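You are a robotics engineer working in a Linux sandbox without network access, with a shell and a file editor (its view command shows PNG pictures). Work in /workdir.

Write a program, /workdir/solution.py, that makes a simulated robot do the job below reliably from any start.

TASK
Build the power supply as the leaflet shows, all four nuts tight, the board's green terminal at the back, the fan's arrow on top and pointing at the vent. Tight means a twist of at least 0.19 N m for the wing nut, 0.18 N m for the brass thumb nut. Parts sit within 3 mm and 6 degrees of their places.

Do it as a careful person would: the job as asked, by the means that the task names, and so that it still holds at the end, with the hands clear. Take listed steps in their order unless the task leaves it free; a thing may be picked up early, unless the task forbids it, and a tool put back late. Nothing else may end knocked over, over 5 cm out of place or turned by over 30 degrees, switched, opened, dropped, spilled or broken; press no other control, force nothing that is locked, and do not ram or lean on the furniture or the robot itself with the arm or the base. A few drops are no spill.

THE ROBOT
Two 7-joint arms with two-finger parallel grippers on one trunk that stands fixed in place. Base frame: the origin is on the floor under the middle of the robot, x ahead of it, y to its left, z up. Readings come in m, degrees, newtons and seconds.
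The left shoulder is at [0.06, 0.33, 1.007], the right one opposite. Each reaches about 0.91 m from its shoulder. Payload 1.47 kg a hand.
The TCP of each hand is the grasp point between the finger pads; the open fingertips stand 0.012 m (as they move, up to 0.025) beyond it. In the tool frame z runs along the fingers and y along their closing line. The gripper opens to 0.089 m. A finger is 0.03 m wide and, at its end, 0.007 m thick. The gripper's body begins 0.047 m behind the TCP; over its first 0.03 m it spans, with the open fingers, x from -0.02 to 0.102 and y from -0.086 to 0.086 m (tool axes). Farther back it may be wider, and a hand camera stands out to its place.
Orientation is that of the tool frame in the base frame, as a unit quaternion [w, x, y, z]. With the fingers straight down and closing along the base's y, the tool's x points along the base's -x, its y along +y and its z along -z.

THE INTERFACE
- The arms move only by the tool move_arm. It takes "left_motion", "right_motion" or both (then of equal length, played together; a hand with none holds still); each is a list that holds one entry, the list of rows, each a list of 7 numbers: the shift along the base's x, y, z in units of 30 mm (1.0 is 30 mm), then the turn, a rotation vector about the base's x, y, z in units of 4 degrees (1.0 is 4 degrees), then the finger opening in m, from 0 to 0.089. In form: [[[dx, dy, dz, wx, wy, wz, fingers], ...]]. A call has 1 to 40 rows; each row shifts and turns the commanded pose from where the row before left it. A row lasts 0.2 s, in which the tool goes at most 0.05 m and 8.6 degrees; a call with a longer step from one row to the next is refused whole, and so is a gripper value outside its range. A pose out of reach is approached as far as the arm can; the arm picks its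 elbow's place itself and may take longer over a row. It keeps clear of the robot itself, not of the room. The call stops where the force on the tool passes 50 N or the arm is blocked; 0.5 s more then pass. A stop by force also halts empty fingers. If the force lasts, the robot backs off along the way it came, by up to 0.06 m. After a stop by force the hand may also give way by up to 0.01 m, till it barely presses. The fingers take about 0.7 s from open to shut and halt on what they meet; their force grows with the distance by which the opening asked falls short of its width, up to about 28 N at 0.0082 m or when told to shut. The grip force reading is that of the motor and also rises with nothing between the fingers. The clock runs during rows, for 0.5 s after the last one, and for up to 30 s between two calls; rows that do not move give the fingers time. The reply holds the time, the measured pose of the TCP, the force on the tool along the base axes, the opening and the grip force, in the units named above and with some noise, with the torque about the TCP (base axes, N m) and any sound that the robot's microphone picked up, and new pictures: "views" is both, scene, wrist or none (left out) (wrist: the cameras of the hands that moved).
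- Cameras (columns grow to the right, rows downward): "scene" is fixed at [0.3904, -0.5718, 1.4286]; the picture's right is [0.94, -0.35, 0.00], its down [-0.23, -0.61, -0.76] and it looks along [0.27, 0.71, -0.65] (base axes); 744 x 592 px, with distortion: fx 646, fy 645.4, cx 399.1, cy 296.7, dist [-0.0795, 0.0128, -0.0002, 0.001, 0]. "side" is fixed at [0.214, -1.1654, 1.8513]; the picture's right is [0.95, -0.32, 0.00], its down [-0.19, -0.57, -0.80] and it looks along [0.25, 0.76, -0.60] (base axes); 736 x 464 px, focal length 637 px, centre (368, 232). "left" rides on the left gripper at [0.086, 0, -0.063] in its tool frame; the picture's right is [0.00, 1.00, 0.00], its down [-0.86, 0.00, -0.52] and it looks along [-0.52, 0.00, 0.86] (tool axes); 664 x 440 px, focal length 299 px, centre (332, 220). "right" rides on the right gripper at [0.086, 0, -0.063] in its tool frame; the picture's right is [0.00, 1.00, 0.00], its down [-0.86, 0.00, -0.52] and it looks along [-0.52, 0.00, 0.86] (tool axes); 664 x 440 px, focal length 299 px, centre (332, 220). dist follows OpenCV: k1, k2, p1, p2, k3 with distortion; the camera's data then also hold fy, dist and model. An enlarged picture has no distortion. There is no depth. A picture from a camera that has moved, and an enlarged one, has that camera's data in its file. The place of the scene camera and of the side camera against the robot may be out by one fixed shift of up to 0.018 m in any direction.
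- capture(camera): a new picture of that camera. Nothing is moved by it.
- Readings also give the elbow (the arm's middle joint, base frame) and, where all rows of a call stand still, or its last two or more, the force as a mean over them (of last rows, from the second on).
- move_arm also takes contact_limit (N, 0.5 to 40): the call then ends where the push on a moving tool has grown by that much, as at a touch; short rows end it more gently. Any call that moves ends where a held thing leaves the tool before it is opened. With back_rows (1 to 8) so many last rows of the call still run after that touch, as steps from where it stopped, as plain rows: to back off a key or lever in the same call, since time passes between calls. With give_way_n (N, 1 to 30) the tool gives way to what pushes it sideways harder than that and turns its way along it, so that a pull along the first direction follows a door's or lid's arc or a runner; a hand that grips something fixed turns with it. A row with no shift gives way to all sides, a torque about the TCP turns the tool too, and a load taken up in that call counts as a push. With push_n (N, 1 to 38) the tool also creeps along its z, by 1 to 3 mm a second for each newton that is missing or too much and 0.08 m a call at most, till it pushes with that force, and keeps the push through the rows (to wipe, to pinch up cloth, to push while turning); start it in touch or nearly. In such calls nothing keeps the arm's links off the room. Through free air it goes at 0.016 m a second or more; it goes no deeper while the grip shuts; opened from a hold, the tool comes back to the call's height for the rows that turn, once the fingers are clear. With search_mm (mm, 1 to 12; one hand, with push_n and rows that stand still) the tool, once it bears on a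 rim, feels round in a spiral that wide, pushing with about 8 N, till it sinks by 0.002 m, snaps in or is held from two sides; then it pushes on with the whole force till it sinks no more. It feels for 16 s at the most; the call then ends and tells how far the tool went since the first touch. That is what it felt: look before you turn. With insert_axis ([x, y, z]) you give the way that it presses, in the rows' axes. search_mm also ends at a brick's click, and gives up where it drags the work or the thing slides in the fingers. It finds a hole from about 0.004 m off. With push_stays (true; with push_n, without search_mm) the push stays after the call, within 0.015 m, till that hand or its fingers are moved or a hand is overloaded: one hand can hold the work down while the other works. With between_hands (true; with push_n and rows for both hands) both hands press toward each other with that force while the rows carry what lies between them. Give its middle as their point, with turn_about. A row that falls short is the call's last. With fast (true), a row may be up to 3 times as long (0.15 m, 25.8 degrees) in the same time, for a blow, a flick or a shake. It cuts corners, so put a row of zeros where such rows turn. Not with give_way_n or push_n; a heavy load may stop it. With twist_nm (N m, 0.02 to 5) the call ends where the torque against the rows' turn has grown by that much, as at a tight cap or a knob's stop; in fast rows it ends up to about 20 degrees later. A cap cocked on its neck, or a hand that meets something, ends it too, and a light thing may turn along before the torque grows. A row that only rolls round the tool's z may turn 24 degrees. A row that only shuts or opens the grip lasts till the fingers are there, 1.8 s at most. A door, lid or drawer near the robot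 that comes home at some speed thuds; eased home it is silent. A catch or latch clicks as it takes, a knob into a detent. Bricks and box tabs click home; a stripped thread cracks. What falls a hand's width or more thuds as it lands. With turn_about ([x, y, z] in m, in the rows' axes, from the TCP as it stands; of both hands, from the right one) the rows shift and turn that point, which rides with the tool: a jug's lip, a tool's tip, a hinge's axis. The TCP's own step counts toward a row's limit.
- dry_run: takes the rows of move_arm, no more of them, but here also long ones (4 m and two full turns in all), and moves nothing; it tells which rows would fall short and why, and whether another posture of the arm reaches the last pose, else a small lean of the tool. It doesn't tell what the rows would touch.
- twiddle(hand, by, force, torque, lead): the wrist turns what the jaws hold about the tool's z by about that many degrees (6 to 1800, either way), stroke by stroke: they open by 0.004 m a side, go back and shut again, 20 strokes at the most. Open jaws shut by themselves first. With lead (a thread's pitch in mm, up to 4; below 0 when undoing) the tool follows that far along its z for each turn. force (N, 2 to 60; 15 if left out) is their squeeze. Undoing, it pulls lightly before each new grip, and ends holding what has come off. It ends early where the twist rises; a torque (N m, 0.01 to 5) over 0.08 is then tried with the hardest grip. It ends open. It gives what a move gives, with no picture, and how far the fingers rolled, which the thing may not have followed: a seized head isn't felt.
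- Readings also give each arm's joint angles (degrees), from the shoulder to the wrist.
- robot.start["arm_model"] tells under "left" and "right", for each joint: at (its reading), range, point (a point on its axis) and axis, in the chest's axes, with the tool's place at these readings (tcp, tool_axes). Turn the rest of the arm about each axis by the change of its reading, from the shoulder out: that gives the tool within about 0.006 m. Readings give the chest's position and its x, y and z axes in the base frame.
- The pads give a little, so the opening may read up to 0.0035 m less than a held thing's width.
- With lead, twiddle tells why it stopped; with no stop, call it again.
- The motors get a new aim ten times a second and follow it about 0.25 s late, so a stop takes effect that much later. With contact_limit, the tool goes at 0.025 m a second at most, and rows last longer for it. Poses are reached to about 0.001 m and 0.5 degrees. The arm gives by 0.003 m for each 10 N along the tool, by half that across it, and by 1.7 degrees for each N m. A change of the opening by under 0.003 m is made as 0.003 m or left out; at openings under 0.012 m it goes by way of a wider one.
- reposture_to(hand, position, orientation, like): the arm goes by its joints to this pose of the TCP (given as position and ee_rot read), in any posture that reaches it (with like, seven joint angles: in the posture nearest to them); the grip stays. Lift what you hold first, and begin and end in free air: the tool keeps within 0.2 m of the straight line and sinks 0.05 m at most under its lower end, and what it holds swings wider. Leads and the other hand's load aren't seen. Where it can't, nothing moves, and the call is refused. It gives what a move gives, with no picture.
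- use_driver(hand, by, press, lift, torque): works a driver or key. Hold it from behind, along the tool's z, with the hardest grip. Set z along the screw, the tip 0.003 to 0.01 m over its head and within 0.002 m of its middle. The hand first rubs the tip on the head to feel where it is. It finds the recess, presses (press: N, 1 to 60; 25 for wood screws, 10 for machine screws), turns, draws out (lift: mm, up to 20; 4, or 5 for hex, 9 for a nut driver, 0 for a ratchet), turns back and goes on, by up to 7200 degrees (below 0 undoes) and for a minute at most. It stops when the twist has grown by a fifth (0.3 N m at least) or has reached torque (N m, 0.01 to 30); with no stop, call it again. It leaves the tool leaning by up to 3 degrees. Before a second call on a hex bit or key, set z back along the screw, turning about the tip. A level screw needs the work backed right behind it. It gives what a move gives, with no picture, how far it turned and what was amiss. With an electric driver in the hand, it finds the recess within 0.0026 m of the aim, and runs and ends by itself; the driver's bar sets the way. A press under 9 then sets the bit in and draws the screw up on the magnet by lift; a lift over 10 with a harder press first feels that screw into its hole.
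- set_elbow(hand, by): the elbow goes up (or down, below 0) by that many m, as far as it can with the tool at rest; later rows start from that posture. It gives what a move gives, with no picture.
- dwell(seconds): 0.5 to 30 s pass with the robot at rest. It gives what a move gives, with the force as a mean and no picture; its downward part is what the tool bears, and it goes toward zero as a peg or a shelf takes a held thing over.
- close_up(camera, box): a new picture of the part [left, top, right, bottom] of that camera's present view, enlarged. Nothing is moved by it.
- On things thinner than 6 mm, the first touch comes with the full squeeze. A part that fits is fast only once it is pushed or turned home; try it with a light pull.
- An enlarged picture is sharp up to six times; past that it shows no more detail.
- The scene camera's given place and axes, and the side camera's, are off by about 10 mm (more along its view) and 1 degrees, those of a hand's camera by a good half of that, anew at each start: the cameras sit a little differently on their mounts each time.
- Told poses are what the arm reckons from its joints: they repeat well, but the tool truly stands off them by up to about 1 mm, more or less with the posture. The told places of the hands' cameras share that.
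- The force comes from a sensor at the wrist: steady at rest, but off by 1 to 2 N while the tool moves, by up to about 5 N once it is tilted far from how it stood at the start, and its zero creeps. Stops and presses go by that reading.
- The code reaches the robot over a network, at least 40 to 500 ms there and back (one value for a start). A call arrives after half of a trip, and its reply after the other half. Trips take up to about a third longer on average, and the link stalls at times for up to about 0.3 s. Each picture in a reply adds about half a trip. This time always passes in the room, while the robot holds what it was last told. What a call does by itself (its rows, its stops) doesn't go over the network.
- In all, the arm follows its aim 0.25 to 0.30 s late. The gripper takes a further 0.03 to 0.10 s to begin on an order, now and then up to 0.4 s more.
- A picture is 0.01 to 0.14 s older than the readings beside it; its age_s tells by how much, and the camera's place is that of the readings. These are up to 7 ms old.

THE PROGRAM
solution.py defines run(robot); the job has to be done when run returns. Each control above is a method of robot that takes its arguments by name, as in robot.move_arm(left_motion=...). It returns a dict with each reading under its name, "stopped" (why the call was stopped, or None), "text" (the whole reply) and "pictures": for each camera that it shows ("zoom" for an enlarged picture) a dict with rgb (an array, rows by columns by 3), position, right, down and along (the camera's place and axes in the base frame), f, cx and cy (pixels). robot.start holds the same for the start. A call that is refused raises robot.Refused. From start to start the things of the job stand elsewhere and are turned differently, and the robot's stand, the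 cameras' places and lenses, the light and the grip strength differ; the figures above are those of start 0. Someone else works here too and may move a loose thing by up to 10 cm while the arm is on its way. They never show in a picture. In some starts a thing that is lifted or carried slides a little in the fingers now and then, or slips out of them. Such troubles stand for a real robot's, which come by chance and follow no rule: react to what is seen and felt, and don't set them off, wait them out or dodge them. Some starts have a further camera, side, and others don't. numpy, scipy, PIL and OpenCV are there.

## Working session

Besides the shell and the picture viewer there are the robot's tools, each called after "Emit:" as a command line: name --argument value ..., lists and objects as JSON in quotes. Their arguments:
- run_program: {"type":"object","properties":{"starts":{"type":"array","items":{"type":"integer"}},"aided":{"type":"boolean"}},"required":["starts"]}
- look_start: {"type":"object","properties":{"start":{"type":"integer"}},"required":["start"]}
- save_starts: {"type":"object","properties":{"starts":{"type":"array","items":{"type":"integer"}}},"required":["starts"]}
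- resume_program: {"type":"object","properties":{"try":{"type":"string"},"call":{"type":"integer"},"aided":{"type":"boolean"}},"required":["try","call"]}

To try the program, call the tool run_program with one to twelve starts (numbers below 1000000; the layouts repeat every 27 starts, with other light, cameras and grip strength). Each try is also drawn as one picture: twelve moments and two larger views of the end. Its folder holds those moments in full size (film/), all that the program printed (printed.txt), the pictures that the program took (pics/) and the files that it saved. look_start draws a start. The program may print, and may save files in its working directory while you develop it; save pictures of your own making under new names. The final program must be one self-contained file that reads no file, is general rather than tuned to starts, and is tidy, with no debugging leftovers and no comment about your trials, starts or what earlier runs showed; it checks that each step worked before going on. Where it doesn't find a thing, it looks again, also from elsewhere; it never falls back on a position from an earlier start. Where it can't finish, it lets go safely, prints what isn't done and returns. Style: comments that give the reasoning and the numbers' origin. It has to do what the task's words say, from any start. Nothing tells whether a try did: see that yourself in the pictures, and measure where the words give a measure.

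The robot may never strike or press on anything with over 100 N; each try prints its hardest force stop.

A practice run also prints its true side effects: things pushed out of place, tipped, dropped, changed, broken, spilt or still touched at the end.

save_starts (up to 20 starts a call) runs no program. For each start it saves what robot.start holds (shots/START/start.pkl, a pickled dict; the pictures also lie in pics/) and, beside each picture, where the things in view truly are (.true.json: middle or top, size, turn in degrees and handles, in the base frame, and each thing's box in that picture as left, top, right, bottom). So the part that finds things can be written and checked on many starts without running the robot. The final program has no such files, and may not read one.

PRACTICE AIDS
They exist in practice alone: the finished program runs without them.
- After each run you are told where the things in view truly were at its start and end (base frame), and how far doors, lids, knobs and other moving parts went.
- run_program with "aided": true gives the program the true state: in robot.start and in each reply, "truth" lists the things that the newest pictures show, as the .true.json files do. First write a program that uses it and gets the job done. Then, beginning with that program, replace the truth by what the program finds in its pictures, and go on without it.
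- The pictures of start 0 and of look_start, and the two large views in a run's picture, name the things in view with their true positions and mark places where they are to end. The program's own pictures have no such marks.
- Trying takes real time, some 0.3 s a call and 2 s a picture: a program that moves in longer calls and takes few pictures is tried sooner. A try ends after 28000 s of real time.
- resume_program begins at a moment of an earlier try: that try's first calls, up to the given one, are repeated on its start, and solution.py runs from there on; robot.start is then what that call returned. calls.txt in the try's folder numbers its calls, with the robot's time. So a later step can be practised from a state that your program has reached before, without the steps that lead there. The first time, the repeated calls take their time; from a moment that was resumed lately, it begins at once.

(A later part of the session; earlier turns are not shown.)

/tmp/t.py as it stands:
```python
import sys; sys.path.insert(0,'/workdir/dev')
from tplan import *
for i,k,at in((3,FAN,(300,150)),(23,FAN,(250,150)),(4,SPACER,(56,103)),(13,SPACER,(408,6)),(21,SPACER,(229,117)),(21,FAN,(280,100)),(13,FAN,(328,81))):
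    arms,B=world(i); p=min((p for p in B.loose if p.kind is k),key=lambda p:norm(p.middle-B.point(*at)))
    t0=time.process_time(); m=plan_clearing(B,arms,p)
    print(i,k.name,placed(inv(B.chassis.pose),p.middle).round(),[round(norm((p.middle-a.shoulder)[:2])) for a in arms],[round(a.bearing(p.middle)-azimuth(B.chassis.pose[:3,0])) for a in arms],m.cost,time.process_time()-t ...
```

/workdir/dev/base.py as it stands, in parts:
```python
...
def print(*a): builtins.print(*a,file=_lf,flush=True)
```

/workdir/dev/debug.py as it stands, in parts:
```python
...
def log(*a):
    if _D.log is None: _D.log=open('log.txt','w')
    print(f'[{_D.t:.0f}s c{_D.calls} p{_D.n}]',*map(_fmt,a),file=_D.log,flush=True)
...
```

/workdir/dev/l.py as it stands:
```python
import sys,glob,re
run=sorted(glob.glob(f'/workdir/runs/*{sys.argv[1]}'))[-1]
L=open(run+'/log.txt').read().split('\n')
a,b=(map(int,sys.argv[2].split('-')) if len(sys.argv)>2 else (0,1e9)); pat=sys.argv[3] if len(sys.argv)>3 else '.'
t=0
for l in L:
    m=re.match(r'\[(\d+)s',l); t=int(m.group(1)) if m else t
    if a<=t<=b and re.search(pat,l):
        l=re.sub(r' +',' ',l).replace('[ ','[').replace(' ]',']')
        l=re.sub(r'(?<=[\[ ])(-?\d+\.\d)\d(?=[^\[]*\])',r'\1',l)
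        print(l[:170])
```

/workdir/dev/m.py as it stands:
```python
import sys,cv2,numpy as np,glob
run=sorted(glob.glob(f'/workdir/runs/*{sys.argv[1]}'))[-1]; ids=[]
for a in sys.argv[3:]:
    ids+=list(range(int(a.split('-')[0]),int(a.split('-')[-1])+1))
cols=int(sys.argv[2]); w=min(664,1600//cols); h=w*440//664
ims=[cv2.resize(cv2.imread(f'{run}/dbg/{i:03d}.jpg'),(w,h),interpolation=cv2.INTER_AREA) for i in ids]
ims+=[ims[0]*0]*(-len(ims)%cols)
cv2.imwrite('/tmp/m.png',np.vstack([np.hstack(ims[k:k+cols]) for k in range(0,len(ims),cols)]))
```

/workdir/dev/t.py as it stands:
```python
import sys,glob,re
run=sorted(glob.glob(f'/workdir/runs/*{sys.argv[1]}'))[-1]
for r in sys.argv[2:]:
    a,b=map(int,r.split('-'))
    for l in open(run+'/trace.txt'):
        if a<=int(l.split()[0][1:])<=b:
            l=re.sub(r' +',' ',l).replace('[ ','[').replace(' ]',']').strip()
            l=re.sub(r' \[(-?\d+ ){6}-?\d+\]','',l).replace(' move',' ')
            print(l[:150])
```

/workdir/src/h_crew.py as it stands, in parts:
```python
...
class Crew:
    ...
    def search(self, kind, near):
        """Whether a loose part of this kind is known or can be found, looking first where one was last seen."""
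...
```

```bash
cd /workdir; python dev/l.py 016_start1 425-540 | grep -v 'examine False' | cut -c1-140 | head -22; echo; python dev/l.py 016_start3 400-1100 'plan|lower|take|grip |TROUBLE|True fan' | cut -c1-125 | awk '!/plan|True/ || NR<4' | head -24;  python dev/l.py 016_start3 400-1100 'arrow' | cut -c1-100 | awk 'NR%4==0'; python dev/m.py 016_start3 3 97 98 100
```

```text
[437s c252 p60] examine True wing nut 0.88 72.96 [44.6 -161.5 -0.2] tilt 0.07 0 TRUE[0.8 1.6 -0.2] t0 y144.0
[437s c252 p61] plan wing nut left 1.18 final True give 0 grip [14.] [1.2] tilt 15 15 spare 128.38
[446s c256 p61] lower [0.3 0.1 0.6] [-0.3 -0.2 1.9] None
[447s c257 p61] take wing nut width 14.00 14.00 force [-0.9 -1.4 2.6]
[452s c260 p61] TROUBLE the wing nut slipped out of the fingers
[452s c260 p61] plan wing nut left 10.95 final False give 3 grip [34.8] [1.6] tilt 0 65 spare 135.09
[460s c264 p61] examine True wing nut 0.86 77.39 [-33.4 -188.5 -2.5] tilt 90.41 0 TRUE[-0.1 1. -0.] t90 y-10.0
[460s c264 p62] plan wing nut left 8.78 final False give 3 grip [34.8] [1.6] tilt 0 65 spare 130.23
[471s c268 p62] lower [0.2 -0.5 0.4] [-0.2 0.3 0.1] None
[472s c269 p62] take wing nut width 34.87 35.30 force [-0.1 0.2 0.8]
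[479s c272 p62] grip wing nut 0 0.92 0.92 [-0.0 0.1 0.3] [0.2 0.4 -0.4]
[479s c272 p63] held TRUE[0.7 1.4 0.4] t24 y90.0
[484s c276 p63] lower [-0.1 0.3 0.3] [0. -1.1 0.] None
[490s c281 p63] examine True wing nut 0.84 68.31 [-0.2 -173.7 -0.2] tilt 0.83 0 TRUE[1.2 1.1 -0.3] t0 y87.0
[490s c281 p64] plan wing nut left 2.79 final True give 0 grip [14.] [1.2] tilt 15 15 spare 144.13
[499s c285 p64] examine True wing nut 0.89 69.86 [-0.9 -173.0 -0.3] tilt 0.33 0 TRUE[0.4 0.4 -0.2] t0 y87.0
[499s c285 p65] plan wing nut left 1.30 final True give 0 grip [14.] [1.2] tilt 15 15 spare 143.29
[511s c292 p65] lower [0.0 -0.0 0.9] [0.5 -0.1 1.4] None
[512s c293 p65] take wing nut width 14.00 14.00 force [-1.4 0.6 3.1]
[518s c296 p65] grip wing nut 0 0.74 0.74 [0.3 0.0 0.2] [0.1 0.3 0.4]
[518s c296 p66] held TRUE[0.6 0.8 -0.3] t0 y-169.0
[518s c297 p66] chassis 0.89 [0.1 -0.3 -0.6 0.0 0.0 -0.0]

[410s c260 p114] plan fan right 10.69 final False give 3 grip [60.] [0.9] tilt 30 -52 spare 33.76
[417s c264 p114] examine True fan 0.94 168.05 [268.8 -124.8 1.9] tilt 89.97 0 TRUE[-0.4 -1. -0.1] t90 y-171.0
[432s c276 p120] plan fan right 10.63 final False give 3 grip [60.] [1.1] tilt 45 -37 spare 15.78
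[497s c317 p132] lower [0.2 -0.3 -0.0] [0.9 0.1 0.3] None
[498s c318 p132] take fan width 60.00 60.10 force [1.4 1.6 3.2]
[508s c321 p132] grip fan 0 0.96 0.96 [-0.2 -0. 0.6] [-0.0 0.1 -0.1]
[514s c326 p133] lower [-0.1 -0.0 0.0] [1.1 0.1 1.8] None
[597s c366 p142] lower [-0.6 0.2 0.2] [0.8 -0.2 0.5] None
[598s c367 p142] take fan width 63.29 63.20 force [0.7 0.1 0.8]
[603s c370 p142] grip fan 0 0.53 0.53 [-0.4 -0.1 0.1] [-0.3 0.5 -0.0]
[610s c376 p143] lower [0.2 0.2 0.1] [0.4 0.2 1.2] None
[655s c396 p147] lower [-0.2 0.0 -0.2] [0.8 0.3 0.7] None
[656s c397 p147] take fan width 20.00 20.10 force [1.1 0.6 0.9]
[660s c400 p147] grip fan 0 0.61 0.61 [0.1 0.0 0.2] [0.0 0.1 -0.2]
[666s c406 p148] lower [0.8 0.4 0.2] [0.6 0.4 0.5] None
[712s c425 p152] lower [0.3 -0.3 -0.3] [0.9 0.1 1.1] None
[713s c426 p152] take fan width 20.00 20.10 force [0.9 0.2 1.1]
[715s c429 p152] grip fan 0 0.61 0.61 [0.1 0.0 -0.0] [-0.1 -0.3 -0.3]
[719s c432 p153] lower [-0.1 -0.2 0.] [0.4 -0.6 2.] None
[761s c451 p157] lower [-0.0 -0.3 -0.2] [1.1 -0.2 0.8] None
[762s c452 p157] take fan width 63.27 63.20 force [0.8 -0.1 1.]
[767s c455 p157] grip fan 0 0.51 0.51 [-0.0 0.0 0.0] [0.1 0.4 0.0]
[773s c460 p158] lower [0.3 0.0 -0.0] [1.2 0. 0.7] None
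[947s c560 p193] lower [0.2 0.2 -0.4] [0.1 -0.2 1.3] None
[481s c308 p132] arrow [0. -857.5 0. -857.5 -184.5 -674.5 -369. -859.] [572.2 -182.9 762.0 -43.4 82.
[577s c359 p142] arrow [136.7 9.6 49. -49. 24.5 -49. -158.5 -232.] [619.2 -153.5 782.0 69.6 -68.8 -6
[679s c417 p151] arrow [39.6 -1.9 0. -24.5 0. 0. -184.5 -209.] [604.6 -132.6 782.2 87.8 -23.2 -22.5]
[732s c443 p156] arrow [44.7 3.3 0. -24.5 0. 0. -184.5 -208.] [603.1 -132.3 782.7 88.5 -22.9 -22.8]
[831s c503 p175] arrow [49. -147. 49. -147. 49. 0. -996. -1190.] [573.9 -133.2 781.9 87.5 24.4 24.3]
[968s c578 p197] arrow [68.8 -1.8 24.5 -24.5 24.5 0. -158.5 -205.5] [588.5 -128.5 781.9 89.9 1.1 0.9
[1024s c604 p202] arrow [36.5 -0.7 0. -24.5 0. 0. -184.5 -208.] [603.2 -132.7 782.5 88.1 -22.4 -22.3
```

View /tmp/m.png

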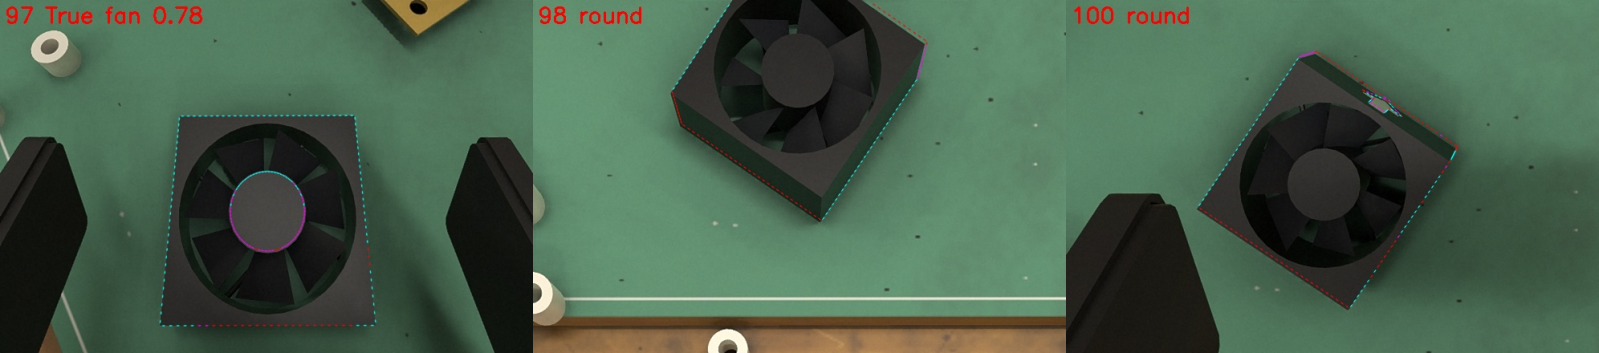

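```bash
cd /workdir; python dev/t.py 016_start1 257-260; grep '^c259' runs/016_start1/trace.txt | sed 's/.*stopped/stopped/'; for s in 0 2 4 5 1 8 6 24 26 13 21 3; do python dev/l.py 016_start$s 0-3000 'grip .*\] \[' | grep -v plan | python -c "
import sys,re,numpy as np
for l in sys.stdin:
    a,b=[np.array(x.split(),float) for x in re.findall(r'\[([-\d\. e]+)\]',l)[-2:]]
    if np.linalg.norm(a)>1.5 or np.linalg.norm(b)>3: print($s,l.strip())
"; done; python dev/l.py 016_start0 495-560 'True' | cut -c1-130 | head -4; python - <<'EOF'
import cv2,numpy as np
ims=[cv2.imread(f'/workdir/runs/016_start{s}/dbg/{i:03d}.jpg') for s,i in ((1,79),(1,95),(0,69),(0,70))]
cv2.imwrite('/tmp/m.png',cv2.resize(np.vstack([np.hstack(ims[:2]),np.hstack(ims[2:])]),None,fx=.85,fy=.85,interpolation=cv2.INTER_AREA))
EOF
```

```text
c257 446.8 l  2 [535.8 -117.8 780.3] err [0. -0.4 0.7] w14.0 g25.5 F [-0.9 -1.4 2.6] T [0.06 0.07 0.04]
c258 448.3 l  4 [535.3 -117.4 794.6] err [-0.5 0. -0.] w14.0 g25.9 F [-0.1 -0.2 -0.4] T [0.04 0.02 0.03]
c259 450.8 l  10 [684. 1.5 837.2] err [-22.8 -17.9 -7.] w0.0 g21.1 F [-0.2 -0.2 0.5] T [0.03 0. 0.02] stopped in row 8 (left hand): the held thing lef
c260 452.4 l  2 [684. 1.5 837.2] err [0. 0. 0.] w88.6 g0.1 F [-0.3 -0.2 0.4] T [0.03 -0.03 0.02]
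stopped in row 8 (left hand): the held thing left the tool; the commanded pose is now the 
5 [346s c198 p60] grip board 0 0.90 0.90 [-1.4 0.0 3.8] [0.1 0.9 0.0]
1 [415s c238 p58] grip wing nut 10 0.44 0.19 [-5.2 -0.1 -5.2] [-0. 0.4 -0.0]
8 [420s c235 p64] grip wing nut 24 0.59 0.08 [-8.3 -0.4 1.6] [1.6 -45.0 -2.8]
8 [993s c677 p87] grip wing nut 10 0.16 0.08 [-4.0 -0.0 -4.0] [-0. 0.0 -0.]
6 [272s c138 p49] grip transformer 0 0.77 0.77 [0.2 -1.8 -0.1] [-0.7 -0.1 0.2]
6 [479s c266 p67] grip wing nut 23 0.76 0.22 [9.8 -0.9 0.7] [-3.7 7.9 1.1]
13 [174s c87 p42] grip fan 26 0.79 0.78 [0.8 -0.0 1.3] [0.0 3.1 -0.1]
21 [415s c242 p58] grip wing nut 1 0.75 0.70 [-1.5 -0.0 1.1] [1.0 -0.1 -5.1]
[500s c304 p75] examine True thumb nut 0.83 38.53 [119.8 46.9 7.1] tilt 0.44 0 TRUE[-0.1 -2.1 -1.3] t0 y176.0
[500s c305 p76] examine True thumb nut 0.82 54.85 [80.8 67.6 12.0] tilt 90.41 0 TRUE[-0.6 -1.6 -1.2] t90 y93.0
[500s c312 p83] examine True thumb nut 0.87 41.50 [119.8 46.9 7.0] tilt 0.46 0 TRUE[-0.1 -2. -1.2] t0 y176.0
[500s c313 p84] examine True thumb nut 0.83 55.61 [80.8 67.6 12.0] tilt 90.36 0 TRUE[-0.6 -1.6 -1.2] t90 y93.0
```

View /tmp/m.png

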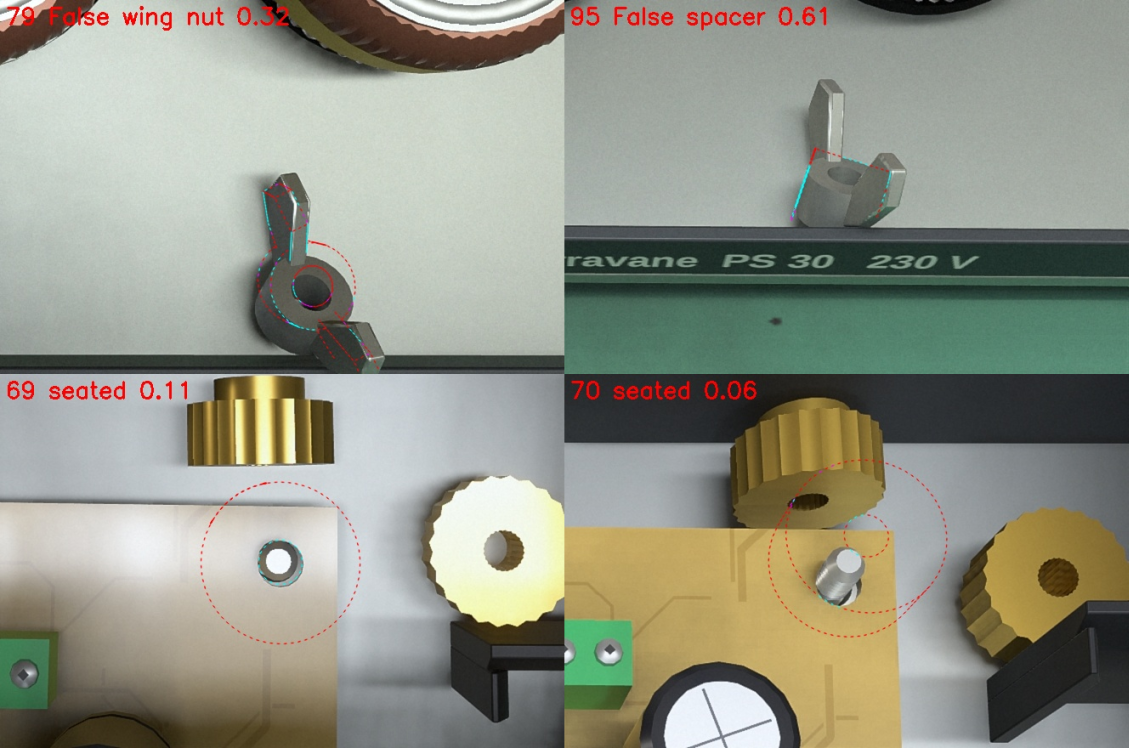

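```bash
cd /workdir; for s in 1 8 6 24 26 13 21; do python dev/l.py 016_start$s 0-3000 'wing nut|lower' | python -c "
import sys,re
L=[l.strip() for l in sys.stdin]
for i,l in enumerate(L):
    if 'take wing' in l and 'width 14.00' not in l:
        p=[x for x in L[:i] if 'plan' in x][-1]; e=[x for x in L[:i] if 'examine' in x][-1]; lo=L[i-1]
        n=[x for x in L[i:] if 'examine' in x][0]
        print($s,l.split(']')[0],re.search('tilt.*spare',p).group(0)[:-5],e[e.index('nut')+4:],'|',lo[lo.index('lower')+6:],'|',l[l.index('width')+6:],'->',re.sub(r'examine|wing nut','',n[n.index('examine'):n.index('tilt')+9]))
"; done; python - <<'EOF'
import cv2,numpy as np,re,glob
ims=[]
for s in (1,8,6,21):
    for l in open(f'/workdir/runs/016_start{s}/log.txt'):
        m=re.search(r'p(\d+)\] take wing nut width (\S+) (\S+)',l)
        if m and abs(float(m[2])-float(m[3]))>2: ims.append(cv2.imread(f'/workdir/runs/016_start{s}/dbg/{int(m[1]):03d}.jpg')[60:380,132:532])
print(len(ims)); ims+=[ims[0]*0]*(-len(ims)%3)
cv2.imwrite('/tmp/m.png',np.vstack([np.hstack(ims[k:k+3]) for k in range(0,len(ims),3)]))
EOF
```

```text
1 [406s c234 p57 tilt 0 65  0.86 78.40 [-63.5 -142.2 -2.3] tilt 90.33 0 TRUE[-0.2 -0.2 -0.2] t90 y-112.0 | [0.1 -0.1 0.3] [0. 0. 0.] None | 34.87 13.30 force [0. 0.3 8.7] ->  True  0.84 71.20 [43.3 -161.0 -0.1] tilt 0.79
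1 [472s c269 p62 tilt 0 65  0.86 77.39 [-33.4 -188.5 -2.5] tilt 90.41 0 TRUE[-0.1 1. -0.] t90 y-10.0 | [0.2 -0.5 0.4] [-0.2 0.3 0.1] None | 34.87 35.30 force [-0.1 0.2 0.8] ->  True  0.84 68.31 [-0.2 -173.7 -0.2] tilt 0.83
8 [413s c231 p63 tilt 0 65  0.85 78.31 [-113.7 -112.7 -2.3] tilt 90.09 0 TRUE[-0.4 0.9 -0.2] t90 y116.0 | [0.0 -0.1 0.1] [-0.5 0.4 0.3] None | 35.53 11.20 force [-1. 0. 9.4] ->  False  0.46 17.94 [-125.0 -110.1 -2.3] tilt 91.0
8 [464s c259 p67 tilt 0 65  0.85 75.99 [-42.7 -184.1 -3.0] tilt 90.39 0 TRUE[1.4 0.3 0.2] t90 y-96.0 | [0.0 0.4 -0.0] [-0.3 -0.2 0.3] None | 34.87 35.10 force [-1.2 -0.7 2.2] ->  True  0.83 67.18 [-31.0 -175.9 -0.6] tilt 1.00
8 [990s c673 p86 tilt 5 5  0.91 74.92 [-124.1 -109.1 -4.0] tilt 118.69 0 TRUE[0.4 -0.1 0.] t118 y-179.0 | [-0.0 0.4 -0.1] [-0.6 -0.1 0.5] None | 28.23 8.30 force [-1.5 -1.4 6.2] ->  True  0.92 78.73 [-42.7 -167.7 -3.1] tilt 90.2
8 [1027s c698 p90 tilt 0 65  0.86 76.96 [-42.7 -168.3 -3.3] tilt 90.26 0 TRUE[0.3 0.3 0.3] t90 y-143.0 | [-0.0 0.2 -0.1] [-0.3 0.1 0.6] None | 34.87 35.10 force [-0.7 -0.2 2.5] ->  True  0.87 72.70 [-26.5 -172.6 -1.] tilt 0.52
6 [472s c262 p66 tilt 45 -21  0.85 73.79 [-57.6 -170.5 -1.6] tilt 90.48 0 TRUE[-0.2 0.9 0.1] t90 y-67.0 | [0.5 0.3 0.1] [-0.1 -1.5 0.1] None | 34.87 13.20 force [0.1 -1.1 4.3] ->  True  0.73 52.29 [260.3 -148.3 1.1] tilt 0.11
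6 [1043s c755 p81 tilt 0 65  0.89 82.18 [-130.4 -187.5 -1.7] tilt 90.41 0 TRUE[1.4 -0.6 0.3] t90 y21.0 | [-0.1 0.1 -0.0] [0.7 0.6 0.8] None | 34.87 3.30 force [0.8 1.3 4.1] ->  True  0.84 65.54 [257.0 -167.4 0.4] tilt 1.28
26 [365s c197 p52 tilt 0 65  0.89 83.17 [-67.4 -159.7 -2.1] tilt 90.13 0 TRUE[-0.1 0. 0.] t90 y-79.0 | [0.1 -0.3 -0.6] [0. 0. -0.1] None | 34.87 35.20 force [-0.6 -0.7 1.] ->  True  0.87 72.51 [-59.6 -174.2 -0.1] tilt 0.52
21 [328s c193 p52 tilt 0 65  0.87 79.08 [-146.2 -158.1 -1.8] tilt 90.44 0 TRUE[0.6 -0.3 0.1] t90 y13.0 | [0.5 -0.1 -0.2] [-0.3 0.3 -0.1] None | 34.87 0.00 force [2.6 -2.3 8.7] ->  False  0.42 12.32 [-145.5 -136.5 0.6] tilt 177.
21 [364s c211 p55 tilt 0 65  0.88 80.48 [-97.9 -192.3 -1.6] tilt 90.03 0 TRUE[0.3 -0.2 -0.1] t90 y-82.0 | [0.3 0.0 -0.4] [-0.1 -0.2 -0.5] None | 34.87 35.20 force [-0.1 -0.4 0.] ->  True  0.82 65.67 [-42.4 -175.3 0.4] tilt 0.70
6
```

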